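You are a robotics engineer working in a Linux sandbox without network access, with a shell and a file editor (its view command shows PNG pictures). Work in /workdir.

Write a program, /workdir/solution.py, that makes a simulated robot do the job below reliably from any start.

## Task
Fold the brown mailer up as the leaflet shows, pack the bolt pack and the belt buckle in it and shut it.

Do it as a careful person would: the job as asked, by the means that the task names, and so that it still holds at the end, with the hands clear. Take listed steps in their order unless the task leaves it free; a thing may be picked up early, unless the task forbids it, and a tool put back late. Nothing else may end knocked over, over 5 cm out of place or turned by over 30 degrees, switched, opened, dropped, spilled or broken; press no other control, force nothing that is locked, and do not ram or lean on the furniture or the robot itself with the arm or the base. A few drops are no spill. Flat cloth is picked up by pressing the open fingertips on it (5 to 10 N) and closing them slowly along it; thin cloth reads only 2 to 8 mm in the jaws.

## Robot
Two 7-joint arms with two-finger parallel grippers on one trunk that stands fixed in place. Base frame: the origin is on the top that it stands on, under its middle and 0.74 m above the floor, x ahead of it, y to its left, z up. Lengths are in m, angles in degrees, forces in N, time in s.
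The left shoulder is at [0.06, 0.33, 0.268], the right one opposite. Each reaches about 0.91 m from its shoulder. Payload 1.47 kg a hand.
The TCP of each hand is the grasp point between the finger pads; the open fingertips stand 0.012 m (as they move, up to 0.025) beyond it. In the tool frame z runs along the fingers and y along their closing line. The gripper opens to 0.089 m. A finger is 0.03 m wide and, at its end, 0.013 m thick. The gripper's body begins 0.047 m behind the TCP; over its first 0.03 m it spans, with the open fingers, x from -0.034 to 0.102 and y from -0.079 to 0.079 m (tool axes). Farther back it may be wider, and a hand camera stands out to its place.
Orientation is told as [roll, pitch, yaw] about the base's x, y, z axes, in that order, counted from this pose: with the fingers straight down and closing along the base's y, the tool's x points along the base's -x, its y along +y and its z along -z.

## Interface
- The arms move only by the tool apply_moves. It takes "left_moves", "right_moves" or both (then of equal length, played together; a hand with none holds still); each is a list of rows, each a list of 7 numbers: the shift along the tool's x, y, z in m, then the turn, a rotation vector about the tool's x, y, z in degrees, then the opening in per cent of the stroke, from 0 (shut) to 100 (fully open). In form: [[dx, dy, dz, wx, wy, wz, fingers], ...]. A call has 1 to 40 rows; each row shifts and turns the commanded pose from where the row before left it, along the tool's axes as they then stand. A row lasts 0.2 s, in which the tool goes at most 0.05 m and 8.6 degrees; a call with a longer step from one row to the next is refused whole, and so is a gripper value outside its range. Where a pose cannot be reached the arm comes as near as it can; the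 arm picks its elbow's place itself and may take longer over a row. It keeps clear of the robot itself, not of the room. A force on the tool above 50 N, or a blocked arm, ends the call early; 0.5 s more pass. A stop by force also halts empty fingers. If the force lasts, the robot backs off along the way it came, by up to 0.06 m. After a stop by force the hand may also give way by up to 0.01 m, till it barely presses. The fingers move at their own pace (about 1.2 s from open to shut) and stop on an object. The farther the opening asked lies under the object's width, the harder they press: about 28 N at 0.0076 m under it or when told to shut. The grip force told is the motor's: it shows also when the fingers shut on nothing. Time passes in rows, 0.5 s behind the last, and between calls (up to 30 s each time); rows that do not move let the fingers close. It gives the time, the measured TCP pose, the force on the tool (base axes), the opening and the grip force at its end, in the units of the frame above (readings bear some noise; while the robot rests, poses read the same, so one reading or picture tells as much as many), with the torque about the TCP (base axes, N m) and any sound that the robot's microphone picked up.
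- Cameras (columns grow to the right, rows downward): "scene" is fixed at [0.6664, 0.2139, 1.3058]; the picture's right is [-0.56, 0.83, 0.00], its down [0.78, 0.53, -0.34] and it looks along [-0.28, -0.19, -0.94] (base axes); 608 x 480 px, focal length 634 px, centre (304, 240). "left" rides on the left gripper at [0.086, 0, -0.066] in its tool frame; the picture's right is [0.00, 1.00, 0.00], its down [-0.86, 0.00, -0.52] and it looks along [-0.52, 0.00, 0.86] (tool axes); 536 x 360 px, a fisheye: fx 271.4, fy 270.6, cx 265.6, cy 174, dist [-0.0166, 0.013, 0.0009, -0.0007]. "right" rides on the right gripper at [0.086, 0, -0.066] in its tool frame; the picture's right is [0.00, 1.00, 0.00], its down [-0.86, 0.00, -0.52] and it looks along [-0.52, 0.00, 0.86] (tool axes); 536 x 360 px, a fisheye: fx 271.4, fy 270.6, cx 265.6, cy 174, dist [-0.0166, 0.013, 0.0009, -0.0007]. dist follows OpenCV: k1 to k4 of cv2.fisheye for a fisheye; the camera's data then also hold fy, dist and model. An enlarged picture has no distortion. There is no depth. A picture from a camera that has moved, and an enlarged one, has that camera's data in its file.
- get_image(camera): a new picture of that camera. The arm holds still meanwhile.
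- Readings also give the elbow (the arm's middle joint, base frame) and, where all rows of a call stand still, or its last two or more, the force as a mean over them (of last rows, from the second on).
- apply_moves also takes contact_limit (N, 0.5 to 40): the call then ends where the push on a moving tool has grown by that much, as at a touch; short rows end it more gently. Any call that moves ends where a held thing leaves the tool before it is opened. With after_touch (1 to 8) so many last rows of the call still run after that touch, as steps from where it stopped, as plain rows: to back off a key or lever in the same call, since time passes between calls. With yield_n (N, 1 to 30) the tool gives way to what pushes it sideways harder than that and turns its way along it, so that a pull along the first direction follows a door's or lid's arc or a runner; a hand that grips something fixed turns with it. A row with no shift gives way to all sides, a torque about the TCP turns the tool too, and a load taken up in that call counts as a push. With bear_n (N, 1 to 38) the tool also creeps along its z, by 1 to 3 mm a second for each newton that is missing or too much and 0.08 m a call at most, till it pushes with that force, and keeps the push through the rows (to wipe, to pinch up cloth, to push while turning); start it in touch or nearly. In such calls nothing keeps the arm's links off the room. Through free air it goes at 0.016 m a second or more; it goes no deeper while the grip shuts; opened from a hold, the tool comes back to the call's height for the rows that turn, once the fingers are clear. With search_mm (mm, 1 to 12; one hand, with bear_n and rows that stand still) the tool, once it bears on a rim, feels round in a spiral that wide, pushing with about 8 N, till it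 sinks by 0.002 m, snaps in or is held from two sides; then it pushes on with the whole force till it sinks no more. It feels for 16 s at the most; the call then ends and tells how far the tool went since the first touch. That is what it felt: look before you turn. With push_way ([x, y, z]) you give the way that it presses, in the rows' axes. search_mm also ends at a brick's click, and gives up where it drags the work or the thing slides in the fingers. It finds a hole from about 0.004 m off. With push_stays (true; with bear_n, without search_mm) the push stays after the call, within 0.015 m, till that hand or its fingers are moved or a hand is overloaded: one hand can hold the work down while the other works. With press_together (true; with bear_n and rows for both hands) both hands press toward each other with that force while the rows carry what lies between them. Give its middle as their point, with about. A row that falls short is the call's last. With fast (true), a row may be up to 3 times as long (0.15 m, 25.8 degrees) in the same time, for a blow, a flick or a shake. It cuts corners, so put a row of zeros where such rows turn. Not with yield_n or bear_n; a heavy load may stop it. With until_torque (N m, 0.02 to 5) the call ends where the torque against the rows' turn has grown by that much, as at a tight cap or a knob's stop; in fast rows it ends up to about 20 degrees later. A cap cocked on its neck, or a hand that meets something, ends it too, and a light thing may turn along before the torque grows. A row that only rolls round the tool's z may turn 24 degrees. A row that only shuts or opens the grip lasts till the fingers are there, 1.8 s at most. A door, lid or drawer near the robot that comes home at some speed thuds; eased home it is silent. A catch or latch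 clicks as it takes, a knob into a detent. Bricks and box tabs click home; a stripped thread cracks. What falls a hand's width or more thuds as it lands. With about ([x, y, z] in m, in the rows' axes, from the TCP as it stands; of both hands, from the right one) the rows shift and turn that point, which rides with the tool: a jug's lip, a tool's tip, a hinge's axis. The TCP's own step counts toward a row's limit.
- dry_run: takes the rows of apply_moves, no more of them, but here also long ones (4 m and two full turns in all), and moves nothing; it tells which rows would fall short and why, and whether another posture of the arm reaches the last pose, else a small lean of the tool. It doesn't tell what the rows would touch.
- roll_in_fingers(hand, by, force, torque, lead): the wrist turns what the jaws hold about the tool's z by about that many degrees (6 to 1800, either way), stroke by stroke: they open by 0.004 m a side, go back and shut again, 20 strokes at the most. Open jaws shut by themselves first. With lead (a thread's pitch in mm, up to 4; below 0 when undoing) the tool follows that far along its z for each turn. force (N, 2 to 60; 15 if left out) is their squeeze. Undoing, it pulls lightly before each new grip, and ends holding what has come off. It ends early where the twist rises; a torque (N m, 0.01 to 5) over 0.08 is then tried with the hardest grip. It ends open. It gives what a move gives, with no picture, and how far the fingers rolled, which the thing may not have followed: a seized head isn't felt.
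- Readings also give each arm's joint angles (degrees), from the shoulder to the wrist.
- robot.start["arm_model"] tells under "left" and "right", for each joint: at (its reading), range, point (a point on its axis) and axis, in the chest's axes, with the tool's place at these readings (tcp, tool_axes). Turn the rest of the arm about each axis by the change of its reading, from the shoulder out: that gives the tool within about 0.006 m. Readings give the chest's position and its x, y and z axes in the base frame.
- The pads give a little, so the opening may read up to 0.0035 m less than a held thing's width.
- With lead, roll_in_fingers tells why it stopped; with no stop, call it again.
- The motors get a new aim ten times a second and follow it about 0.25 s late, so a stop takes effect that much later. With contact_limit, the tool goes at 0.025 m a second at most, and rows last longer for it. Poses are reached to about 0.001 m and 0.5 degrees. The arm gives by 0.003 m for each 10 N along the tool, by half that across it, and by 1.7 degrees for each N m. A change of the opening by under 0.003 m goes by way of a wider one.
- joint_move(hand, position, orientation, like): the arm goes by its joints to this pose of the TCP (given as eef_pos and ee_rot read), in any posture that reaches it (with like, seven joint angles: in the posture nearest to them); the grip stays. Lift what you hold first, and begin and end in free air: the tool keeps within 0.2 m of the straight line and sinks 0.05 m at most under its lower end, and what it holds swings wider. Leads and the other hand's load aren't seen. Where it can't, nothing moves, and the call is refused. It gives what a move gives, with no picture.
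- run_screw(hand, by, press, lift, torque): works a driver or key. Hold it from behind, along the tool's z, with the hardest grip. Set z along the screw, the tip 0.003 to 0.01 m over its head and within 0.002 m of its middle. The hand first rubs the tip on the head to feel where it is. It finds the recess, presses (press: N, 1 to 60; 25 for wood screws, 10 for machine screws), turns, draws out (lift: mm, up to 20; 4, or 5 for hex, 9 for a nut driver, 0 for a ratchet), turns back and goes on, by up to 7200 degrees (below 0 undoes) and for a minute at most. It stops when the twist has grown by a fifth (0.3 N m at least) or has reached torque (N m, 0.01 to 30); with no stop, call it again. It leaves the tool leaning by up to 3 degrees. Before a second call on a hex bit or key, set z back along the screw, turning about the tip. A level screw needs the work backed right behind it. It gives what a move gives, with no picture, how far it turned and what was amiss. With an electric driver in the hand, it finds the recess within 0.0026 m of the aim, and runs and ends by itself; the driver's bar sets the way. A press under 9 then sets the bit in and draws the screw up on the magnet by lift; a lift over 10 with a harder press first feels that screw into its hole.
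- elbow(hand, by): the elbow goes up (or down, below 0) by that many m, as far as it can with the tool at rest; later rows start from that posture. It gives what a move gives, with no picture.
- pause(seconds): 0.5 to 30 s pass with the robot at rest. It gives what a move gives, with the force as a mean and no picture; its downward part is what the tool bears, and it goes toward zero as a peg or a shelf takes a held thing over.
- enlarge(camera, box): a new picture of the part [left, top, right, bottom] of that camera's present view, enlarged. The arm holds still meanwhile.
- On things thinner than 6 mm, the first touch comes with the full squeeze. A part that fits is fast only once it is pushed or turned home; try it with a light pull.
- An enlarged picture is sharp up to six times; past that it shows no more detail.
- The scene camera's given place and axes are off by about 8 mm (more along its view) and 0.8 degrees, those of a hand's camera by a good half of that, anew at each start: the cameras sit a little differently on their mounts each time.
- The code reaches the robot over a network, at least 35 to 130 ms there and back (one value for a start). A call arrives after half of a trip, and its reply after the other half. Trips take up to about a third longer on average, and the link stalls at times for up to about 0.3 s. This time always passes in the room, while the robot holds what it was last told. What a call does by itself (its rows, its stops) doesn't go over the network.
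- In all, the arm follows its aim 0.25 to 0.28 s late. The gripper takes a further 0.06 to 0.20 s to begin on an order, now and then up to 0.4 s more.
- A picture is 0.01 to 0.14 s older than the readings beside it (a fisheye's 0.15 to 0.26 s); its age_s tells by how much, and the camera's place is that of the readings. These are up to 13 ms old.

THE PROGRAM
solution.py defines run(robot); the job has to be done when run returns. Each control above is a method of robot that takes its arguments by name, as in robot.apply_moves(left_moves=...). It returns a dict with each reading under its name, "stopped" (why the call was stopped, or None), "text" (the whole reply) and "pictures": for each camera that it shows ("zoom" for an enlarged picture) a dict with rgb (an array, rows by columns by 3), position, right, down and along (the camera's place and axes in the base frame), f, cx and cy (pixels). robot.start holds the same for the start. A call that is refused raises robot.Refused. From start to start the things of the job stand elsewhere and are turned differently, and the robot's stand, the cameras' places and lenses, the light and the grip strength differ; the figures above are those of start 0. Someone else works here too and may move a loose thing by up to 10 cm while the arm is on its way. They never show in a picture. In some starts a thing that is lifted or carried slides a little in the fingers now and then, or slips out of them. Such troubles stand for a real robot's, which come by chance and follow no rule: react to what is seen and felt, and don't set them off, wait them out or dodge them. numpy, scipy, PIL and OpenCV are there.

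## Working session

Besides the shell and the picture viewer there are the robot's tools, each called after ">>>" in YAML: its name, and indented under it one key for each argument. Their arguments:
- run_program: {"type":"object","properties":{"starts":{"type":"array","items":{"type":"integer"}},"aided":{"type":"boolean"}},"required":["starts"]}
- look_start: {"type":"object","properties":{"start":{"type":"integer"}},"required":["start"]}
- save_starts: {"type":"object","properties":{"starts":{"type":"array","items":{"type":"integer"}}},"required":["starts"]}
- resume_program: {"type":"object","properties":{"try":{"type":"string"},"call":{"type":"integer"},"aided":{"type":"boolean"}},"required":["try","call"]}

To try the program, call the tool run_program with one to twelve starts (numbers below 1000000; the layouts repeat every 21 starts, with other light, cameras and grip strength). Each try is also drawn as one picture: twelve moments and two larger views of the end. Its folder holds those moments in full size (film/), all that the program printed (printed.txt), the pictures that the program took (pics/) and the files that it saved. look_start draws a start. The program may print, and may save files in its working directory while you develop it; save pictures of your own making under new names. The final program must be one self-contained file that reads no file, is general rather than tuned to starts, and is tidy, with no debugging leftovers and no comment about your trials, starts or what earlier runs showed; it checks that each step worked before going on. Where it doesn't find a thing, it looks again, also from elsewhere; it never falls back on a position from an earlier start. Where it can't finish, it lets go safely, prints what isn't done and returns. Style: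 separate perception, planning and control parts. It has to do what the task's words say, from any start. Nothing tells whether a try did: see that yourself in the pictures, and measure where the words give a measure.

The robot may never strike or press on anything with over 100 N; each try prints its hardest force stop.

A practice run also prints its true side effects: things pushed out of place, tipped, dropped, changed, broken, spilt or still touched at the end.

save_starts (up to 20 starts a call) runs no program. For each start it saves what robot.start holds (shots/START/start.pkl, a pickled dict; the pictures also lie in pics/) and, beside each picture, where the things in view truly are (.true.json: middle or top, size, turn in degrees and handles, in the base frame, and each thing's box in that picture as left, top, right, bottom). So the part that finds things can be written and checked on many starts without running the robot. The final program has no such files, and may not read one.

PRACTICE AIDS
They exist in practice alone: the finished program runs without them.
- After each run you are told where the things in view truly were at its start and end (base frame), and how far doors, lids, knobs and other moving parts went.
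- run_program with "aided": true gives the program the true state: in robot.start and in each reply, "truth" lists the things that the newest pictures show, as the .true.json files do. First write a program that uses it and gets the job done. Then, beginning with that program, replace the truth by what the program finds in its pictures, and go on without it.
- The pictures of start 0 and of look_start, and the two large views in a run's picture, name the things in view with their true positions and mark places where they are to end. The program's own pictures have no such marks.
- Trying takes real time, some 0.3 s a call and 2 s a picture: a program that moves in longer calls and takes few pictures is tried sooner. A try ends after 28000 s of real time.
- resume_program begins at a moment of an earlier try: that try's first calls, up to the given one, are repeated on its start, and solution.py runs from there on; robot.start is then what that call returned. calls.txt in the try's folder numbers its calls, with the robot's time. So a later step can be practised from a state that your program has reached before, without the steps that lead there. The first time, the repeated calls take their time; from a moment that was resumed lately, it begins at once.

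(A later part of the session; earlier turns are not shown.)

>>> run_program:
  starts: [96,97,98,99,100,101,102,103,104,105]
  aided: true

```text
start 96: the program ran to its end; ended at 1068 s after 510 calls; force stops 0; side effects: none; picture: runs/064_start96/film.png
truly, at the start (base frame, m): brown mailer middle [0.198, 0.073, 0.002], turned 95.0 degrees; bolt pack middle [0.123, -0.202, 0.009], turned 47.0 degrees; brown mailer inside top [0.194, 0.072, 0.003], turned 95.0 degrees; belt buckle middle [0.222, 0.397, 0.011], turned 142.0 degrees; safety goggles middle [-0.04, 0.75, 0.328], turned 90.0 degrees; brown mailer left front ear middle [0.294, -0.035, 0.002], turned to -0.0 degrees (shut 90.0, open 0.0); brown mailer front wall middle [0.286, 0.08, 0.002], turned to 0.0 degrees (shut 90.0, open 0.0); brown mailer right front ear middle [0.275, 0.194, 0.002], turned to -0.0 degrees (shut 90.0, open 0.0); brown mailer left outer wall middle [0.209, -0.052, 0.002], turned to -0.0 degrees (shut 90.0, open 0.0); brown mailer left wall top middle [0.212, -0.087, 0.002], turned to 0.0 degrees (shut 90.0, open 0.0); brown mailer left inner wall middle [0.214, -0.121, 0.002], turned to 0.0 degrees (shut 90.0, open 0.0); brown mailer right outer wall middle [0.188, 0.197, 0.002], turned to -0.0 degrees (shut 90.0, open 0.0); brown mailer right wall top middle [0.185, 0.232, 0.002], turned to 0.0 degrees (shut 90.0, open 0.0); brown mailer left back ear middle [0.121, -0.049, 0.002], turned to 0.0 degrees (shut 90.0, open 0.0); brown mailer back wall middle [0.11, 0.065, 0.002], turned to -0.0 degrees (shut 90.0, open 0.0)
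truly, at the end (base frame, m): brown mailer middle [0.297, -0.125, 0.002], turned -64.0 degrees; bolt pack middle [0.279, -0.064, 0.012], turned -154.0 degrees; brown mailer inside top [0.301, -0.123, 0.003], turned -64.0 degrees; belt buckle middle [0.235, 0.023, 0.011], turned -156.0 degrees; brown mailer left wall top middle [0.257, -0.044, 0.064], turned to 92.6 degrees (shut 90.0, open 0.0); brown mailer left outer wall middle [0.256, -0.041, 0.033], turned to 89.6 degrees (shut 90.0, open 0.0); brown mailer left front ear middle [0.229, -0.058, 0.032], turned to 89.5 degrees (shut 90.0, open 0.0); brown mailer left inner wall middle [0.259, -0.047, 0.033], turned to 87.5 degrees (shut 90.0, open 0.0); brown mailer left back ear middle [0.288, -0.029, 0.034], turned to 89.5 degrees (shut 90.0, open 0.0); brown mailer left lid wing middle [0.332, -0.018, 0.122], turned to 92.5 degrees (shut 90.0, open 0.0); brown mailer front wall middle [0.246, -0.15, 0.033], turned to 89.6 degrees (shut 90.0, open 0.0); brown mailer back wall middle [0.35, -0.099, 0.033], turned to 84.8 degrees (shut 90.0, open 0.0); brown mailer lid middle [0.384, -0.083, 0.107], turned to -33.9 degrees (shut 90.0, open 0.0); brown mailer tuck flap middle [0.405, -0.072, 0.175], turned to 61.0 degrees (shut 90.0, open 0.0); brown mailer right wall top middle [0.337, -0.206, 0.064], turned to 91.3 degrees (shut 90.0, open 0.0); brown mailer right inner wall middle [0.335, -0.203, 0.033], turned to 88.1 degrees (shut 90.0, open 0.0)
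truly, parts that move: brown mailer left front ear turns from 90 (shut) to 0 (open) degrees: -0 at the start, -0 to 152.8 on the way, 89.5 at the end; brown mailer front wall turns from 90 (shut) to 0 (open) degrees: 0 at the start, -3 to 129.9 on the way, 89.6 at the end; brown mailer right front ear turns from 90 (shut) to 0 (open) degrees: -0 at the start, -0 to 152.8 on the way, 89.5 at the end; brown mailer left outer wall turns from 90 (shut) to 0 (open) degrees: -0 at the start, -0.6 to 90.5 on the way, 89.6 at the end; brown mailer left wall top turns from 90 (shut) to 0 (open) degrees: 0 at the start, 0 to 98.3 on the way, 92.6 at the end; brown mailer left inner wall turns from 90 (shut) to 0 (open) degrees: 0 at the start, 0 to 110.1 on the way, 87.5 at the end; brown mailer right outer wall turns from 90 (shut) to 0 (open) degrees: -0 at the start, -0 to 90.5 on the way, 89.5 at the end; brown mailer right wall top turns from 90 (shut) to 0 (open) degrees: 0 at the start, 0 to 98.7 on the way, 91.3 at the end
Trouble in packing the bolt pack: the left hand has not got the bolt pack
Trouble in packing the belt buckle: the left arm did not get through: stopped in row 17 (left hand): the held thing left the tool; the commanded pose is now the measured one
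Trouble in packing the belt buckle: emulated slip
Trouble in packing the belt buckle: the right hand has not got the belt buckle
Trouble in packing the belt buckle: the right hand has not got the belt buckle
Not done: packing the belt buckle, folding the second wing, shutting the lid.

start 97: the program ran to its end; ended at 934 s after 449 calls; force stops 0; side effects: none; picture: runs/064_start97/film.png
truly, at the start (base frame, m): brown mailer middle [0.225, 0.038, 0.002], turned 70.0 degrees; bolt pack middle [0.26, -0.265, 0.009], turned -48.0 degrees; brown mailer inside top [0.222, 0.04, 0.003], turned 70.0 degrees; belt buckle middle [0.306, 0.333, 0.011], turned 110.0 degrees; brown mailer front wall middle [0.308, 0.008, 0.002], turned to 0.0 degrees (shut 90.0, open 0.0); brown mailer left front ear middle [0.267, -0.099, 0.002], turned to -0.0 degrees (shut 90.0, open 0.0); brown mailer right inner wall middle [0.293, 0.221, 0.002], turned to 0.0 degrees (shut 90.0, open 0.0); brown mailer right front ear middle [0.346, 0.116, 0.002], turned to -0.0 degrees (shut 90.0, open 0.0); brown mailer right wall top middle [0.281, 0.188, 0.002], turned to 0.0 degrees (shut 90.0, open 0.0); brown mailer right outer wall middle [0.269, 0.156, 0.002], turned to -0.0 degrees (shut 90.0, open 0.0); brown mailer left outer wall middle [0.182, -0.079, 0.002], turned to -0.0 degrees (shut 90.0, open 0.0); brown mailer left wall top middle [0.17, -0.112, 0.002], turned to 0.0 degrees (shut 90.0, open 0.0); brown mailer right back ear middle [0.184, 0.176, 0.002], turned to 0.0 degrees (shut 90.0, open 0.0); brown mailer left inner wall middle [0.158, -0.144, 0.002], turned to 0.0 degrees (shut 90.0, open 0.0); brown mailer back wall middle [0.143, 0.069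, 0.002], turned to -0.0 degrees (shut 90.0, open 0.0); brown mailer left back ear middle [0.104, -0.039, 0.002], turned to 0.0 degrees (shut 90.0, open 0.0)
truly, at the end (base frame, m): brown mailer middle [0.264, -0.034, 0.002], turned -63.0 degrees; bolt pack middle [0.283, -0.056, 0.012], turned 27.0 degrees; brown mailer inside top [0.268, -0.032, 0.003], turned -63.0 degrees; belt buckle middle [0.255, -0.002, 0.014], turned -152.0 degrees; brown mailer back wall middle [0.316, -0.007, 0.033], turned to 87.1 degrees (shut 90.0, open 0.0); brown mailer lid middle [0.299, -0.015, 0.115], turned to 24.7 degrees (shut 90.0, open 0.0); brown mailer left back ear middle [0.252, 0.062, 0.033], turned to 89.5 degrees (shut 90.0, open 0.0); brown mailer left lid wing middle [0.243, 0.046, 0.107], turned to 94.2 degrees (shut 90.0, open 0.0); brown mailer right lid wing middle [0.317, -0.097, 0.107], turned to 92.8 degrees (shut 90.0, open 0.0); brown mailer left wall top middle [0.223, 0.047, 0.064], turned to 91.7 degrees (shut 90.0, open 0.0); brown mailer left inner wall middle [0.225, 0.043, 0.033], turned to 87.7 degrees (shut 90.0, open 0.0); brown mailer left outer wall middle [0.221, 0.049, 0.033], turned to 89.5 degrees (shut 90.0, open 0.0); brown mailer tuck flap middle [0.256, -0.038, 0.17], turned to 60.6 degrees (shut 90.0, open 0.0); brown mailer right wall top middle [0.306, -0.114, 0.065], turned to 89.0 degrees (shut 90.0, open 0.0); brown mailer right inner wall middle [0.304, -0.11, 0.034], turned to 90.3 degrees (shut 90.0, open 0.0); brown mailer right outer wall middle [0.307, -0.117, 0.033], turned to 89.5 degrees (shut 90.0, open 0.0)
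truly, parts that move: brown mailer front wall turns from 90 (shut) to 0 (open) degrees: 0 at the start, 0 to 129.6 on the way, 87.1 at the end; brown mailer left front ear turns from 90 (shut) to 0 (open) degrees: -0 at the start, -0 to 152.9 on the way, 89.5 at the end; brown mailer right inner wall turns from 90 (shut) to 0 (open) degrees: 0 at the start, 0 to 109.6 on the way, 90.3 at the end; brown mailer right front ear turns from 90 (shut) to 0 (open) degrees: -0 at the start, -0 to 152.7 on the way, 89.5 at the end; brown mailer right wall top turns from 90 (shut) to 0 (open) degrees: 0 at the start, 0 to 97.7 on the way, 89 at the end; brown mailer right outer wall turns from 90 (shut) to 0 (open) degrees: -0 at the start, -0 to 90.4 on the way, 89.5 at the end; brown mailer left outer wall turns from 90 (shut) to 0 (open) degrees: -0 at the start, -0.6 to 90.4 on the way, 89.5 at the end; brown mailer left wall top turns from 90 (shut) to 0 (open) degrees: 0 at the start, 0 to 98 on the way, 91.7 at the end
Trouble in shutting the lid: the right arm finds no way to its work
Trouble in shutting the lid: the right arm finds no way to its work
Trouble in shutting the lid: the right arm finds no way to its work
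Trouble in shutting the lid: the right arm finds no way to its work
Not done: shutting the lid.

start 98: the program ran to its end; ended at 978 s after 443 calls; force stops 0; side effects: none; picture: runs/064_start98/film.png
truly, at the start (base frame, m): brown mailer middle [0.216, 0.062, 0.002], turned 71.0 degrees; bolt pack middle [0.129, -0.211, 0.009], turned -74.0 degrees; brown mailer inside top [0.213, 0.063, 0.003], turned 71.0 degrees; belt buckle middle [0.263, 0.376, 0.011], turned 87.0 degrees; brown mailer front wall middle [0.299, 0.033, 0.002], turned to 0.0 degrees (shut 90.0, open 0.0); brown mailer left front ear middle [0.261, -0.075, 0.002], turned to -0.0 degrees (shut 90.0, open 0.0); brown mailer right front ear middle [0.336, 0.142, 0.002], turned to -0.0 degrees (shut 90.0, open 0.0); brown mailer right inner wall middle [0.28, 0.245, 0.002], turned to 0.0 degrees (shut 90.0, open 0.0); brown mailer left outer wall middle [0.175, -0.056, 0.002], turned to -0.0 degrees (shut 90.0, open 0.0); brown mailer right outer wall middle [0.257, 0.18, 0.002], turned to -0.0 degrees (shut 90.0, open 0.0); brown mailer left wall top middle [0.164, -0.089, 0.002], turned to 0.0 degrees (shut 90.0, open 0.0); brown mailer right wall top middle [0.269, 0.213, 0.002], turned to 0.0 degrees (shut 90.0, open 0.0); brown mailer left inner wall middle [0.153, -0.122, 0.002], turned to 0.0 degrees (shut 90.0, open 0.0); brown mailer back wall middle [0.133, 0.091, 0.002], turned to -0.0 degrees (shut 90.0, open 0.0); brown mailer left back ear middle [0.097, -0.018, 0.002], turned to 0.0 degrees (shut 90.0, open 0.0); brown mailer right back ear middle [0.172, 0.199, 0.002], turned to 0.0 degrees (shut 90.0, open 0.0)
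truly, at the end (base frame, m): brown mailer middle [0.277, -0.072, 0.002], turned -63.0 degrees; bolt pack middle [0.295, -0.094, 0.012], turned -155.0 degrees; belt buckle middle [0.266, -0.044, 0.014], turned -152.0 degrees; memory key middle [0.28, -0.419, 0.014], turned 82.0 degrees; brown mailer right wall top middle [0.319, -0.152, 0.064], turned to 92.1 degrees (shut 90.0, open 0.0); memory key middle [0.28, -0.477, 0.014], turned 86.0 degrees; brown mailer right outer wall middle [0.32, -0.155, 0.033], turned to 89.5 degrees (shut 90.0, open 0.0); brown mailer right lid wing middle [0.318, -0.142, 0.042], turned to 93.1 degrees (shut 90.0, open 0.0); brown mailer right inner wall middle [0.317, -0.149, 0.033], turned to 87.3 degrees (shut 90.0, open 0.0); memory key middle [0.28, -0.535, 0.014], turned 90.0 degrees; switch slider middle [0.205, -0.419, 0.017], turned 102.0 degrees; switch slider middle [0.205, -0.477, 0.017], turned 96.0 degrees; brown mailer left back ear middle [0.265, 0.023, 0.033], turned to 89.5 degrees (shut 90.0, open 0.0); brown mailer lid middle [0.281, -0.07, 0.065], turned to 92.0 degrees (shut 90.0, open 0.0); switch slider middle [0.205, -0.535, 0.017], turned 90.0 degrees; brown mailer left wall top middle [0.236, 0.008, 0.064], turned to 91.8 degrees (shut 90.0, open 0.0)
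truly, parts that move: brown mailer front wall turns from 90 (shut) to 0 (open) degrees: 0 at the start, -2.8 to 129.3 on the way, 87.2 at the end; brown mailer left front ear turns from 90 (shut) to 0 (open) degrees: -0 at the start, -0 to 151.7 on the way, 89.5 at the end; brown mailer right front ear turns from 90 (shut) to 0 (open) degrees: -0 at the start, -0 to 152.8 on the way, 89.5 at the end; brown mailer right inner wall turns from 90 (shut) to 0 (open) degrees: 0 at the start, 0 to 110.5 on the way, 87.3 at the end; brown mailer left outer wall turns from 90 (shut) to 0 (open) degrees: -0 at the start, -1.8 to 90.4 on the way, 89.5 at the end; brown mailer right outer wall turns from 90 (shut) to 0 (open) degrees: -0 at the start, -0 to 90.4 on the way, 89.5 at the end; brown mailer left wall top turns from 90 (shut) to 0 (open) degrees: 0 at the start, 0 to 98.7 on the way, 91.8 at the end; brown mailer right wall top turns from 90 (shut) to 0 (open) degrees: 0 at the start, 0 to 99.4 on the way, 92.1 at the end
The mailer is folded, packed and shut.

start 99: the program ran to its end; ended at 918 s after 432 calls; force stops 0; side effects: none; picture: runs/064_start99/film.png
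truly, at the start (base frame, m): brown mailer middle [0.243, -0.012, 0.002], turned 55.0 degrees; bolt pack middle [0.213, -0.369, 0.009], turned 88.0 degrees; brown mailer inside top [0.24, -0.009, 0.003], turned 55.0 degrees; belt buckle middle [0.263, 0.324, 0.011], turned -119.0 degrees; brown mailer right inner wall middle [0.355, 0.147, 0.002], turned to 0.0 degrees (shut 90.0, open 0.0); brown mailer right wall top middle [0.335, 0.119, 0.002], turned to 0.0 degrees (shut 90.0, open 0.0); brown mailer right front ear middle [0.38, 0.032, 0.002], turned to -0.0 degrees (shut 90.0, open 0.0); brown mailer right outer wall middle [0.315, 0.09, 0.002], turned to -0.0 degrees (shut 90.0, open 0.0); brown mailer right back ear middle [0.238, 0.132, 0.002], turned to 0.0 degrees (shut 90.0, open 0.0); brown mailer left front ear middle [0.247, -0.155, 0.002], turned to -0.0 degrees (shut 90.0, open 0.0); brown mailer front wall middle [0.314, -0.062, 0.002], turned to 0.0 degrees (shut 90.0, open 0.0); brown mailer right lid wing middle [0.161, 0.175, 0.002], turned to 0.0 degrees (shut 90.0, open 0.0); brown mailer back wall middle [0.171, 0.039, 0.002], turned to -0.0 degrees (shut 90.0, open 0.0); brown mailer left outer wall middle [0.171, -0.114, 0.002], turned to -0.0 degrees (shut 90.0, open 0.0); brown mailer left wall top middle [0.15, -0.142, 0.002], turned to 0.0 degrees (shut 90.0, open 0.0); brown mailer left inner wall middle [0.131, -0.17, 0.002], turned to 0.0 degrees (shut 90.0, open 0.0)
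truly, at the end (base frame, m): brown mailer middle [0.297, -0.08, 0.002], turned -60.0 degrees; bolt pack middle [0.355, -0.183, 0.009], turned -150.0 degrees; brown mailer inside top [0.301, -0.078, 0.003], turned -60.0 degrees; belt buckle middle [0.263, 0.324, 0.011], turned -119.0 degrees; brown mailer right wall top middle [0.342, -0.159, 0.065], turned to 88.5 degrees (shut 90.0, open 0.0); brown mailer right outer wall middle [0.344, -0.161, 0.033], turned to 89.5 degrees (shut 90.0, open 0.0); brown mailer right front ear middle [0.314, -0.174, 0.032], turned to 89.5 degrees (shut 90.0, open 0.0); brown mailer right lid wing middle [0.433, -0.124, 0.108], turned to 0.0 degrees (shut 90.0, open 0.0); brown mailer lid middle [0.38, -0.033, 0.108], turned to -33.8 degrees (shut 90.0, open 0.0); brown mailer front wall middle [0.248, -0.109, 0.033], turned to 89.2 degrees (shut 90.0, open 0.0); brown mailer back wall middle [0.348, -0.051, 0.033], turned to 85.6 degrees (shut 90.0, open 0.0); brown mailer tuck flap middle [0.4, -0.021, 0.176], turned to 60.9 degrees (shut 90.0, open 0.0); brown mailer left wall top middle [0.252, -0.002, 0.064], turned to 91.5 degrees (shut 90.0, open 0.0); brown mailer left lid wing middle [0.324, 0.028, 0.122], turned to 93.4 degrees (shut 90.0, open 0.0); brown mailer left inner wall middle [0.254, -0.005, 0.033], turned to 87.9 degrees (shut 90.0, open 0.0); brown mailer left back ear middle [0.281, 0.015, 0.034], turned to 89.5 degrees (shut 90.0, open 0.0)
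truly, parts that move: brown mailer right inner wall turns from 90 (shut) to 0 (open) degrees: 0 at the start, 0 to 109.1 on the way, 90.8 at the end; brown mailer right wall top turns from 90 (shut) to 0 (open) degrees: 0 at the start, 0 to 98.6 on the way, 88.5 at the end; brown mailer right front ear turns from 90 (shut) to 0 (open) degrees: -0 at the start, -0 to 151.6 on the way, 89.5 at the end; brown mailer right outer wall turns from 90 (shut) to 0 (open) degrees: -0 at the start, -0 to 90.5 on the way, 89.5 at the end; brown mailer right back ear turns from 90 (shut) to 0 (open) degrees: 0 at the start, -25.1 to 149.7 on the way, 89.5 at the end; brown mailer left front ear turns from 90 (shut) to 0 (open) degrees: -0 at the start, -0 to 153.7 on the way, 89.5 at the end; brown mailer front wall turns from 90 (shut) to 0 (open) degrees: 0 at the start, -1.9 to 129.6 on the way, 89.2 at the end; brown mailer right lid wing turns from 90 (shut) to 0 (open) degrees: 0 at the start, -1.7 to 0.8 on the way, 0 at the end
Trouble in packing the bolt pack: emulated slip
Trouble in packing the bolt pack: the left hand has not got the bolt pack
Trouble in packing the bolt pack: the left hand has not got the bolt pack
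Trouble in packing the bolt pack: the left hand has not got the bolt pack
Not done: packing the bolt pack, packing the belt buckle, folding the second wing, shutting the lid.

start 100: the program ran to its end; ended at 1054 s after 499 calls; force stops 0; side effects: none; picture: runs/064_start100/film.png
truly, at the start (base frame, m): brown mailer middle [0.212, 0.074, 0.002], turned 106.0 degrees; bolt pack middle [0.29, -0.337, 0.009], turned 127.0 degrees; brown mailer inside top [0.208, 0.073, 0.003], turned 106.0 degrees; belt buckle middle [0.251, 0.412, 0.011], turned -76.0 degrees; brown mailer left front ear middle [0.327, -0.012, 0.002], turned to -0.0 degrees (shut 90.0, open 0.0); brown mailer right front ear middle [0.263, 0.209, 0.002], turned to -0.0 degrees (shut 90.0, open 0.0); brown mailer left wall top middle [0.256, -0.08, 0.002], turned to 0.0 degrees (shut 90.0, open 0.0); brown mailer left inner wall middle [0.265, -0.112, 0.002], turned to 0.0 degrees (shut 90.0, open 0.0); brown mailer left outer wall middle [0.246, -0.046, 0.002], turned to -0.0 degrees (shut 90.0, open 0.0); brown mailer front wall middle [0.296, 0.098, 0.002], turned to 0.0 degrees (shut 90.0, open 0.0); brown mailer right outer wall middle [0.177, 0.194, 0.002], turned to -0.0 degrees (shut 90.0, open 0.0); brown mailer right wall top middle [0.167, 0.228, 0.002], turned to 0.0 degrees (shut 90.0, open 0.0); brown mailer right inner wall middle [0.158, 0.261, 0.002], turned to 0.0 degrees (shut 90.0, open 0.0); brown mailer left back ear middle [0.16, -0.06, 0.002], turned to 0.0 degrees (shut 90.0, open 0.0); brown mailer back wall middle [0.127, 0.05, 0.002], turned to -0.0 degrees (shut 90.0, open 0.0); brown mailer right back ear middle [0.097, 0.161,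 0.002], turned to 0.0 degrees (shut 90.0, open 0.0)
truly, at the end (base frame, m): brown mailer middle [0.26, -0.076, 0.002], turned -63.0 degrees; bolt pack middle [0.278, -0.097, 0.012], turned -154.0 degrees; brown mailer inside top [0.264, -0.074, 0.003], turned -63.0 degrees; belt buckle middle [0.253, -0.046, 0.014], turned -153.0 degrees; brown mailer back wall middle [0.313, -0.049, 0.033], turned to 85.7 degrees (shut 90.0, open 0.0); brown mailer lid middle [0.297, -0.057, 0.115], turned to 26.0 degrees (shut 90.0, open 0.0); brown mailer left back ear middle [0.25, 0.02, 0.033], turned to 89.5 degrees (shut 90.0, open 0.0); brown mailer right lid wing middle [0.315, -0.141, 0.107], turned to 87.5 degrees (shut 90.0, open 0.0); brown mailer left lid wing middle [0.241, 0.005, 0.107], turned to 92.9 degrees (shut 90.0, open 0.0); brown mailer left wall top middle [0.22, 0.005, 0.065], turned to 90.8 degrees (shut 90.0, open 0.0); brown mailer left inner wall middle [0.221, 0.002, 0.033], turned to 88.5 degrees (shut 90.0, open 0.0); brown mailer left outer wall middle [0.218, 0.008, 0.033], turned to 89.5 degrees (shut 90.0, open 0.0); brown mailer tuck flap middle [0.254, -0.079, 0.17], turned to 61.1 degrees (shut 90.0, open 0.0); brown mailer right wall top middle [0.301, -0.156, 0.064], turned to 91.1 degrees (shut 90.0, open 0.0); brown mailer right outer wall middle [0.302, -0.159, 0.033], turned to 89.5 degrees (shut 90.0, open 0.0); brown mailer left front ear middle [0.19, -0.01, 0.033], turned to 89.5 degrees (shut 90.0, open 0.0)
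truly, parts that move: brown mailer left front ear turns from 90 (shut) to 0 (open) degrees: -0 at the start, -0 to 151.2 on the way, 89.5 at the end; brown mailer right front ear turns from 90 (shut) to 0 (open) degrees: -0 at the start, -0 to 152.5 on the way, 89.5 at the end; brown mailer left wall top turns from 90 (shut) to 0 (open) degrees: 0 at the start, 0 to 98.6 on the way, 90.8 at the end; brown mailer left inner wall turns from 90 (shut) to 0 (open) degrees: 0 at the start, 0 to 110.3 on the way, 88.5 at the end; brown mailer left outer wall turns from 90 (shut) to 0 (open) degrees: -0 at the start, -0.7 to 90.4 on the way, 89.5 at the end; brown mailer front wall turns from 90 (shut) to 0 (open) degrees: 0 at the start, 0 to 129.1 on the way, 87.2 at the end; brown mailer right outer wall turns from 90 (shut) to 0 (open) degrees: -0 at the start, -0 to 90.4 on the way, 89.5 at the end; brown mailer right wall top turns from 90 (shut) to 0 (open) degrees: 0 at the start, 0 to 99.3 on the way, 91.1 at the end
Trouble in folding the front wall: the right hand has not got the front wall
Trouble in shutting the lid: the right arm finds no way to its work
Trouble in shutting the lid: the right arm finds no way to its work
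Trouble in shutting the lid: the right arm finds no way to its work
Trouble in shutting the lid: the right arm finds no way to its work
Not done: shutting the lid.

start 101: the program ran to its end; ended at 937 s after 440 calls; force stops 0; side effects: none; picture: runs/064_start101/film.png
truly, at the start (base frame, m): brown mailer middle [0.21, 0.101, 0.002], turned 75.0 degrees; bolt pack middle [0.291, -0.259, 0.009], turned -9.0 degrees; brown mailer inside top [0.206, 0.102, 0.003], turned 75.0 degrees; belt buckle middle [0.19, 0.374, 0.011], turned -44.0 degrees; brown mailer front wall middle [0.295, 0.078, 0.002], turned to 0.0 degrees (shut 90.0, open 0.0); brown mailer left front ear middle [0.264, -0.032, 0.002], turned to -0.0 degrees (shut 90.0, open 0.0); brown mailer right front ear middle [0.323, 0.19, 0.002], turned to -0.0 degrees (shut 90.0, open 0.0); brown mailer left outer wall middle [0.178, -0.02, 0.002], turned to -0.0 degrees (shut 90.0, open 0.0)
truly, at the end (base frame, m): brown mailer middle [0.275, -0.014, 0.002], turned -53.0 degrees; bolt pack middle [0.33, -0.122, 0.009], turned -143.0 degrees; brown mailer inside top [0.279, -0.011, 0.003], turned -53.0 degrees; belt buckle middle [0.19, 0.374, 0.011], turned -44.0 degrees; brown mailer right wall top middle [0.329, -0.086, 0.064], turned to 91.8 degrees (shut 90.0, open 0.0); brown mailer right outer wall middle [0.331, -0.089, 0.033], turned to 89.5 degrees (shut 90.0, open 0.0); brown mailer right inner wall middle [0.327, -0.083, 0.033], turned to 87.6 degrees (shut 90.0, open 0.0); brown mailer right back ear middle [0.357, -0.065, 0.034], turned to 89.5 degrees (shut 90.0, open 0.0); brown mailer right lid wing middle [0.417, -0.04, 0.107], turned to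 -0.1 degrees (shut 90.0, open 0.0); brown mailer front wall middle [0.23, -0.047, 0.033], turned to 89.8 degrees (shut 90.0, open 0.0); brown mailer back wall middle [0.323, 0.022, 0.033], turned to 84.7 degrees (shut 90.0, open 0.0); brown mailer lid middle [0.354, 0.045, 0.107], turned to -34.3 degrees (shut 90.0, open 0.0); brown mailer tuck flap middle [0.373, 0.059, 0.175], turned to 61.2 degrees (shut 90.0, open 0.0); brown mailer left wall top middle [0.222, 0.059, 0.064], turned to 91.2 degrees (shut 90.0, open 0.0); brown mailer left inner wall middle [0.224, 0.056, 0.033], turned to 88.2 degrees (shut 90.0, open 0.0); brown mailer left lid wing middle [0.292, 0.098, 0.122], turned to 96.2 degrees (shut 90.0, open 0.0)
truly, parts that move: brown mailer front wall turns from 90 (shut) to 0 (open) degrees: 0 at the start, -3 to 129.9 on the way, 89.8 at the end; brown mailer left front ear turns from 90 (shut) to 0 (open) degrees: -0 at the start, -0 to 151.7 on the way, 89.5 at the end; brown mailer right front ear turns from 90 (shut) to 0 (open) degrees: -0 at the start, -0 to 152.5 on the way, 89.5 at the end; brown mailer left outer wall turns from 90 (shut) to 0 (open) degrees: -0 at the start, -0.4 to 90.4 on the way, 89.5 at the end; brown mailer left wall top turns from 90 (shut) to 0 (open) degrees: 0 at the start, 0 to 98.6 on the way, 91.2 at the end; brown mailer left inner wall turns from 90 (shut) to 0 (open) degrees: 0 at the start, 0 to 109.4 on the way, 88.2 at the end; brown mailer left back ear turns from 90 (shut) to 0 (open) degrees: 0 at the start, -11.4 to 147.5 on the way, 89.5 at the end; brown mailer back wall turns from 90 (shut) to 0 (open) degrees: -0 at the start, -0.6 to 147 on the way, 84.7 at the end
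Trouble in packing the bolt pack: emulated slip
Trouble in packing the bolt pack: emulated slip
Trouble in packing the bolt pack: the left hand has not got the bolt pack
Trouble in packing the bolt pack: the left hand has not got the bolt pack
Not done: packing the bolt pack, packing the belt buckle, folding the second wing, shutting the lid.

start 102: the program ran to its end; ended at 915 s after 429 calls; force stops 0; side effects: none; picture: runs/064_start102/film.png
truly, at the start (base frame, m): brown mailer middle [0.197, -0.047, 0.002], turned 54.0 degrees; bolt pack middle [0.228, -0.361, 0.009], turned 60.0 degrees; brown mailer inside top [0.194, -0.044, 0.003], turned 54.0 degrees; belt buckle middle [0.202, 0.353, 0.011], turned 109.0 degrees; brown mailer right inner wall middle [0.312, 0.11, 0.002], turned to 0.0 degrees (shut 90.0, open 0.0); brown mailer right wall top middle [0.292, 0.082, 0.002], turned to 0.0 degrees (shut 90.0, open 0.0); brown mailer right front ear middle [0.335, -0.005, 0.002], turned to -0.0 degrees (shut 90.0, open 0.0); brown mailer right outer wall middle [0.271, 0.054, 0.002], turned to -0.0 degrees (shut 90.0, open 0.0); brown mailer right back ear middle [0.196, 0.097, 0.002], turned to 0.0 degrees (shut 90.0, open 0.0); brown mailer front wall middle [0.268, -0.099, 0.002], turned to 0.0 degrees (shut 90.0, open 0.0); brown mailer left front ear middle [0.199, -0.191, 0.002], turned to -0.0 degrees (shut 90.0, open 0.0); brown mailer right lid wing middle [0.119, 0.142, 0.002], turned to 0.0 degrees (shut 90.0, open 0.0); memory key middle [0.28, -0.519, 0.014], turned 82.0 degrees; brown mailer back wall middle [0.126, 0.006, 0.002], turned to -0.0 degrees (shut 90.0, open 0.0); brown mailer left outer wall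 middle [0.123, -0.147, 0.002], turned to -0.0 degrees (shut 90.0, open 0.0); brown mailer left wall top middle [0.102, -0.175, 0.002], turned to 0.0 degrees (shut 90.0, open 0.0)
truly, at the end (base frame, m): brown mailer middle [0.296, -0.082, 0.002], turned -59.0 degrees; bolt pack middle [0.335, -0.196, 0.009], turned -149.0 degrees; brown mailer inside top [0.3, -0.08, 0.003], turned -59.0 degrees; belt buckle middle [0.202, 0.353, 0.011], turned 109.0 degrees; brown mailer right wall top middle [0.343, -0.159, 0.065], turned to 89.6 degrees (shut 90.0, open 0.0); brown mailer right front ear middle [0.316, -0.176, 0.032], turned to 89.5 degrees (shut 90.0, open 0.0); brown mailer right outer wall middle [0.345, -0.162, 0.033], turned to 89.5 degrees (shut 90.0, open 0.0); brown mailer right inner wall middle [0.341, -0.156, 0.034], turned to 89.8 degrees (shut 90.0, open 0.0); brown mailer right lid wing middle [0.433, -0.123, 0.108], turned to -0.1 degrees (shut 90.0, open 0.0); brown mailer front wall middle [0.247, -0.112, 0.033], turned to 89.1 degrees (shut 90.0, open 0.0); brown mailer back wall middle [0.347, -0.052, 0.033], turned to 85.0 degrees (shut 90.0, open 0.0); brown mailer lid middle [0.378, -0.033, 0.108], turned to -32.5 degrees (shut 90.0, open 0.0); brown mailer tuck flap middle [0.396, -0.021, 0.177], turned to 60.9 degrees (shut 90.0, open 0.0); brown mailer left wall top middle [0.249, -0.005, 0.064], turned to 92.4 degrees (shut 90.0, open 0.0); brown mailer left inner wall middle [0.251, -0.008, 0.033], turned to 86.9 degrees (shut 90.0, open 0.0); brown mailer left lid wing middle [0.32, 0.027, 0.122], turned to 92.4 degrees (shut 90.0, open 0.0)
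truly, parts that move: brown mailer right inner wall turns from 90 (shut) to 0 (open) degrees: 0 at the start, 0 to 110.2 on the way, 89.8 at the end; brown mailer right wall top turns from 90 (shut) to 0 (open) degrees: 0 at the start, 0 to 98 on the way, 89.6 at the end; brown mailer right front ear turns from 90 (shut) to 0 (open) degrees: -0 at the start, -0 to 151.4 on the way, 89.5 at the end; brown mailer right outer wall turns from 90 (shut) to 0 (open) degrees: -0 at the start, -0 to 90.5 on the way, 89.5 at the end; brown mailer right back ear turns from 90 (shut) to 0 (open) degrees: 0 at the start, -28.7 to 147.2 on the way, 89.5 at the end; brown mailer front wall turns from 90 (shut) to 0 (open) degrees: 0 at the start, 0 to 129.8 on the way, 89.1 at the end; brown mailer left front ear turns from 90 (shut) to 0 (open) degrees: -0 at the start, -0 to 149.8 on the way, 89.5 at the end; brown mailer right lid wing turns from 90 (shut) to 0 (open) degrees: 0 at the start, -1.7 to 0.9 on the way, -0.1 at the end
Trouble in packing the bolt pack: the left arm did not get through: stopped in row 7 (left hand): the held thing left the tool; the commanded pose is now the measured one
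Trouble in packing the bolt pack: emulated slip
Trouble in packing the bolt pack: the left hand has not got the bolt pack
Trouble in packing the bolt pack: the left hand has not got the bolt pack
Not done: packing the bolt pack, packing the belt buckle, folding the second wing, shutting the lid.

start 103: the program ran to its end; ended at 1068 s after 554 calls; force stops 0; side effects: none; picture: runs/064_start103/film.png
truly, at the start (base frame, m): brown mailer middle [0.207, 0.083, 0.002], turned 70.0 degrees; bolt pack middle [0.199, -0.289, 0.009], turned 152.0 degrees; brown mailer inside top [0.203, 0.084, 0.003], turned 70.0 degrees; belt buckle middle [0.265, 0.358, 0.011], turned 9.0 degrees; brown mailer right inner wall middle [0.275, 0.265, 0.002], turned to 0.0 degrees (shut 90.0, open 0.0); brown mailer left front ear middle [0.248, -0.055, 0.002], turned to -0.0 degrees (shut 90.0, open 0.0); brown mailer right wall top middle [0.263, 0.233, 0.002], turned to 0.0 degrees (shut 90.0, open 0.0); brown mailer front wall middle [0.289, 0.052, 0.002], turned to 0.0 degrees (shut 90.0, open 0.0); brown mailer right front ear middle [0.328, 0.16, 0.002], turned to -0.0 degrees (shut 90.0, open 0.0); brown mailer right outer wall middle [0.251, 0.2, 0.002], turned to -0.0 degrees (shut 90.0, open 0.0); brown mailer left outer wall middle [0.163, -0.034, 0.002], turned to -0.0 degrees (shut 90.0, open 0.0); brown mailer left wall top middle [0.151, -0.067, 0.002], turned to 0.0 degrees (shut 90.0, open 0.0); brown mailer left inner wall middle [0.139, -0.099, 0.002], turned to 0.0 degrees (shut 90.0, open 0.0); brown mailer right back ear middle [0.166, 0.221, 0.002], turned to 0.0 degrees (shut 90.0, open 0.0); brown mailer left back ear middle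 [0.086, 0.006, 0.002], turned to 0.0 degrees (shut 90.0, open 0.0)
truly, at the end (base frame, m): brown mailer middle [0.289, -0.068, 0.002], turned -60.0 degrees; bolt pack middle [0.303, -0.101, 0.012], turned -151.0 degrees; brown mailer inside top [0.292, -0.066, 0.003], turned -60.0 degrees; belt buckle middle [0.246, 0.032, 0.023], turned -161.0 degrees; memory key middle [0.28, -0.419, 0.014], turned 82.0 degrees; memory key middle [0.28, -0.477, 0.014], turned 86.0 degrees; switch slider middle [0.205, -0.419, 0.017], turned 102.0 degrees; switch slider middle [0.205, -0.477, 0.017], turned 96.0 degrees; memory key middle [0.28, -0.535, 0.014], turned 90.0 degrees; switch slider middle [0.205, -0.535, 0.017], turned 90.0 degrees; relay middle [0.135, -0.42, 0.008], turned 90.0 degrees; fan key middle [0.135, -0.477, 0.014], turned 74.0 degrees; heater key middle [0.135, -0.535, 0.014], turned 78.0 degrees; brown mailer tuck flap middle [0.392, -0.009, 0.176], turned to 60.8 degrees (shut 90.0, open 0.0); brown mailer left lid wing middle [0.316, 0.04, 0.122], turned to 93.4 degrees (shut 90.0, open 0.0); push rivet middle [0.06, -0.483, 0.017], turned -90.0 degrees
truly, parts that move: brown mailer right inner wall turns from 90 (shut) to 0 (open) degrees: 0 at the start, 0 to 109.2 on the way, 87.7 at the end; brown mailer left front ear turns from 90 (shut) to 0 (open) degrees: -0 at the start, -0 to 153.1 on the way, 89.5 at the end; brown mailer right wall top turns from 90 (shut) to 0 (open) degrees: 0 at the start, 0 to 99.4 on the way, 91.6 at the end; brown mailer front wall turns from 90 (shut) to 0 (open) degrees: 0 at the start, 0 to 128.7 on the way, 89.7 at the end; brown mailer right front ear turns from 90 (shut) to 0 (open) degrees: -0 at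 the start, -0 to 154 on the way, 89.5 at the end; brown mailer right outer wall turns from 90 (shut) to 0 (open) degrees: -0 at the start, -0 to 90.4 on the way, 89.5 at the end; brown mailer left outer wall turns from 90 (shut) to 0 (open) degrees: -0 at the start, -1.4 to 90.4 on the way, 89.5 at the end; brown mailer left wall top turns from 90 (shut) to 0 (open) degrees: 0 at the start, 0 to 98 on the way, 91.9 at the end
Trouble in packing the bolt pack: emulated slip
Trouble in packing the belt buckle: emulated slip
Trouble in packing the belt buckle: emulated slip
Trouble in packing the belt buckle: the belt buckle is not found
Trouble in packing the belt buckle: the belt buckle is not found
Not done: packing the belt buckle, folding the second wing, shutting the lid.

start 104: the program ran to its end; ended at 1136 s after 558 calls; force stops 0; side effects: none; picture: runs/064_start104/film.png
truly, at the start (base frame, m): brown mailer middle [0.261, 0.064, 0.002], turned 103.0 degrees; bolt pack middle [0.115, -0.174, 0.009], turned -70.0 degrees; brown mailer inside top [0.257, 0.063, 0.003], turned 103.0 degrees; belt buckle middle [0.188, 0.417, 0.011], turned -18.0 degrees; safety goggles middle [-0.04, 0.75, 0.328], turned 90.0 degrees; brown mailer left front ear middle [0.372, -0.028, 0.002], turned to -0.0 degrees (shut 90.0, open 0.0); brown mailer front wall middle [0.347, 0.084, 0.002], turned to 0.0 degrees (shut 90.0, open 0.0); brown mailer left outer wall middle [0.289, -0.058, 0.002], turned to -0.0 degrees (shut 90.0, open 0.0); brown mailer left wall top middle [0.297, -0.092, 0.002], turned to 0.0 degrees (shut 90.0, open 0.0); brown mailer left inner wall middle [0.305, -0.125, 0.002], turned to 0.0 degrees (shut 90.0,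 open 0.0); brown mailer right front ear middle [0.32, 0.196, 0.002], turned to -0.0 degrees (shut 90.0, open 0.0); brown mailer left back ear middle [0.203, -0.067, 0.002], turned to 0.0 degrees (shut 90.0, open 0.0); brown mailer back wall middle [0.175, 0.044, 0.002], turned to -0.0 degrees (shut 90.0, open 0.0); brown mailer right outer wall middle [0.233, 0.186, 0.002], turned to -0.0 degrees (shut 90.0, open 0.0)
truly, at the end (base frame, m): brown mailer middle [0.291, -0.074, 0.002], turned -59.0 degrees; bolt pack middle [0.313, -0.091, 0.012], turned -150.0 degrees; brown mailer inside top [0.294, -0.071, 0.003], turned -59.0 degrees; belt buckle middle [0.203, 0.049, 0.011], turned -141.0 degrees; brown mailer left wall top middle [0.244, 0.004, 0.064], turned to 92.4 degrees (shut 90.0, open 0.0); brown mailer left outer wall middle [0.242, 0.006, 0.033], turned to 89.6 degrees (shut 90.0, open 0.0); brown mailer left inner wall middle [0.246, 0.0, 0.033], turned to 86.9 degrees (shut 90.0, open 0.0); brown mailer left lid wing middle [0.315, 0.036, 0.122], turned to 92.7 degrees (shut 90.0, open 0.0); brown mailer left back ear middle [0.273, 0.021, 0.034], turned to 89.5 degrees (shut 90.0, open 0.0); brown mailer front wall middle [0.243, -0.103, 0.033], turned to 90.1 degrees (shut 90.0, open 0.0); brown mailer lid middle [0.373, -0.024, 0.108], turned to -32.7 degrees (shut 90.0, open 0.0); brown mailer back wall middle [0.342, -0.043, 0.033], turned to 85.0 degrees (shut 90.0, open 0.0); brown mailer tuck flap middle [0.392, -0.012, 0.177], turned to 61.1 degrees (shut 90.0, open 0.0); brown mailer right wall top middle [0.338, -0.151, 0.064], turned to 92.2 degrees (shut 90.0, open 0.0); brown mailer right inner wall middle [0.336, -0.147, 0.033],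 turned to 87.2 degrees (shut 90.0, open 0.0); brown mailer right front ear middle [0.311, -0.167, 0.032], turned to 89.5 degrees (shut 90.0, open 0.0)
truly, parts that move: brown mailer left front ear turns from 90 (shut) to 0 (open) degrees: -0 at the start, -0 to 150.5 on the way, 89.5 at the end; brown mailer front wall turns from 90 (shut) to 0 (open) degrees: 0 at the start, 0 to 129.8 on the way, 90.1 at the end; brown mailer left outer wall turns from 90 (shut) to 0 (open) degrees: -0 at the start, -0.2 to 90.4 on the way, 89.6 at the end; brown mailer left wall top turns from 90 (shut) to 0 (open) degrees: 0 at the start, 0 to 98.7 on the way, 92.4 at the end; brown mailer left inner wall turns from 90 (shut) to 0 (open) degrees: 0 at the start, 0 to 109.7 on the way, 86.9 at the end; brown mailer right front ear turns from 90 (shut) to 0 (open) degrees: -0 at the start, -0 to 155.1 on the way, 89.5 at the end; brown mailer left back ear turns from 90 (shut) to 0 (open) degrees: 0 at the start, -12.4 to 146 on the way, 89.5 at the end; brown mailer back wall turns from 90 (shut) to 0 (open) degrees: -0 at the start, -0 to 147.5 on the way, 85 at the end
Trouble in measuring the table: the flat blank is not found
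Trouble in measuring the table: the flat blank is not found
the left arm did not get through: stopped in row 7 (left hand): the arm was blocked (forearm on something outside); the commanded pose is now the measured one
Trouble in looking round: the left arm was stopped on its way: stopped (left hand): the arm was blocked; the commanded pose is now the measured one
the left arm did not get through: stopped in row 2 (left hand): the arm was blocked (forearm on something outside); the commanded pose is now the measured one
Trouble in looking round: the left arm was stopped on its way: stopped (left hand): the arm was blocked; the commanded pose is now the measured one
the left arm did not get through: stopped in row 2 (left hand): the arm was blocked (forearm on something outside); the commanded pose is now the measured one
Trouble in folding the front wall: the right hand has not got the front wall
Trouble in folding the front wall: the right hand has not got the front wall
Trouble in folding the front wall: the right hand has not got the front wall
Trouble in packing the belt buckle: emulated slip
Trouble in packing the belt buckle: the belt buckle is no longer where it was
Trouble in packing the belt buckle: the belt buckle is no longer where it was
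Trouble in packing the belt buckle: the belt buckle is no longer where it was
Not done: packing the belt buckle, folding the second wing, shutting the lid.

start 105: the program ran to its end; ended at 929 s after 433 calls; force stops 0; side effects: none; picture: runs/064_start105/film.png
truly, at the start (base frame, m): brown mailer middle [0.248, 0.014, 0.002], turned 83.0 degrees; bolt pack middle [0.282, -0.283, 0.009], turned -139.0 degrees; brown mailer inside top [0.244, 0.014, 0.003], turned 83.0 degrees; belt buckle middle [0.248, 0.325, 0.011], turned 23.0 degrees; brown mailer left front ear middle [0.32, -0.111, 0.002], turned to -0.0 degrees (shut 90.0, open 0.0); brown mailer right inner wall middle [0.27, 0.207, 0.002], turned to 0.0 degrees (shut 90.0, open 0.0); brown mailer right front ear middle [0.347, 0.118, 0.002], turned to -0.0 degrees (shut 90.0, open 0.0); brown mailer right wall top middle [0.266, 0.172, 0.002], turned to 0.0 degrees (shut 90.0, open 0.0); brown mailer front wall middle [0.335, 0.003, 0.002], turned to 0.0 degrees (shut 90.0, open 0.0); brown mailer right outer wall middle [0.262, 0.138, 0.002], turned to -0.0 degrees (shut 90.0, open 0.0); brown mailer left outer wall middle [0.233, -0.11, 0.002], turned to -0.0 degrees (shut 90.0, open 0.0); brown mailer left wall top middle [0.229, -0.145, 0.002], turned to 0.0 degrees (shut 90.0, open 0.0); brown mailer left inner wall middle [0.225, -0.179, 0.002], turned to 0.0 degrees (shut 90.0, open 0.0); brown mailer right back ear middle [0.175, 0.138, 0.002], turned to 0.0 degrees (shut 90.0, open 0.0); brown mailer left back ear middle [0.148, -0.09, 0.002], turned to 0.0 degrees (shut 90.0, open 0.0); brown mailer back wall middle [0.16, 0.024, 0.002], turned to -0.0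 degrees (shut 90.0, open 0.0)
truly, at the end (base frame, m): brown mailer middle [0.275, -0.049, 0.002], turned -64.0 degrees; bolt pack middle [0.293, -0.071, 0.012], turned -155.0 degrees; brown mailer inside top [0.278, -0.048, 0.003], turned -64.0 degrees; belt buckle middle [0.264, -0.018, 0.014], turned -153.0 degrees; brown mailer right wall top middle [0.314, -0.131, 0.064], turned to 92.1 degrees (shut 90.0, open 0.0); brown mailer right outer wall middle [0.315, -0.134, 0.033], turned to 89.5 degrees (shut 90.0, open 0.0); brown mailer right lid wing middle [0.313, -0.121, 0.042], turned to 91.7 degrees (shut 90.0, open 0.0); brown mailer lid middle [0.279, -0.047, 0.065], turned to 92.4 degrees (shut 90.0, open 0.0); memory key middle [0.28, -0.469, 0.014], turned 82.0 degrees; brown mailer back wall middle [0.327, -0.024, 0.033], turned to 87.2 degrees (shut 90.0, open 0.0); brown mailer left back ear middle [0.265, 0.046, 0.033], turned to 89.5 degrees (shut 90.0, open 0.0); brown mailer left wall top middle [0.236, 0.032, 0.064], turned to 91.4 degrees (shut 90.0, open 0.0); brown mailer tuck flap middle [0.228, -0.072, 0.037], turned to 86.5 degrees (shut 90.0, open 0.0); brown mailer front wall middle [0.222, -0.074, 0.033], turned to 87.0 degrees (shut 90.0, open 0.0); memory key middle [0.28, -0.527, 0.014], turned 86.0 degrees; brown mailer left lid wing middle [0.244, 0.024, 0.042], turned to 96.9 degrees (shut 90.0, open 0.0)
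truly, parts that move: brown mailer left front ear turns from 90 (shut) to 0 (open) degrees: -0 at the start, -0 to 153.8 on the way, 89.5 at the end; brown mailer right inner wall turns from 90 (shut) to 0 (open) degrees: 0 at the start, 0 to 110.3 on the way, 87.2 at the end; brown mailer right front ear turns from 90 (shut) to 0 (open) degrees: -0 at the start, -0 to 154 on the way, 89.5 at the end; brown mailer right wall top turns from 90 (shut) to 0 (open) degrees: 0 at the start, 0 to 99.3 on the way, 92.1 at the end; brown mailer front wall turns from 90 (shut) to 0 (open) degrees: 0 at the start, 0 to 129.7 on the way, 87 at the end; brown mailer right outer wall turns from 90 (shut) to 0 (open) degrees: -0 at the start, -0 to 90.5 on the way, 89.5 at the end; brown mailer left outer wall turns from 90 (shut) to 0 (open) degrees: -0 at the start, -1 to 90.5 on the way, 89.5 at the end; brown mailer left wall top turns from 90 (shut) to 0 (open) degrees: 0 at the start, 0 to 98.1 on the way, 91.4 at the end
The mailer is folded, packed and shut.
```

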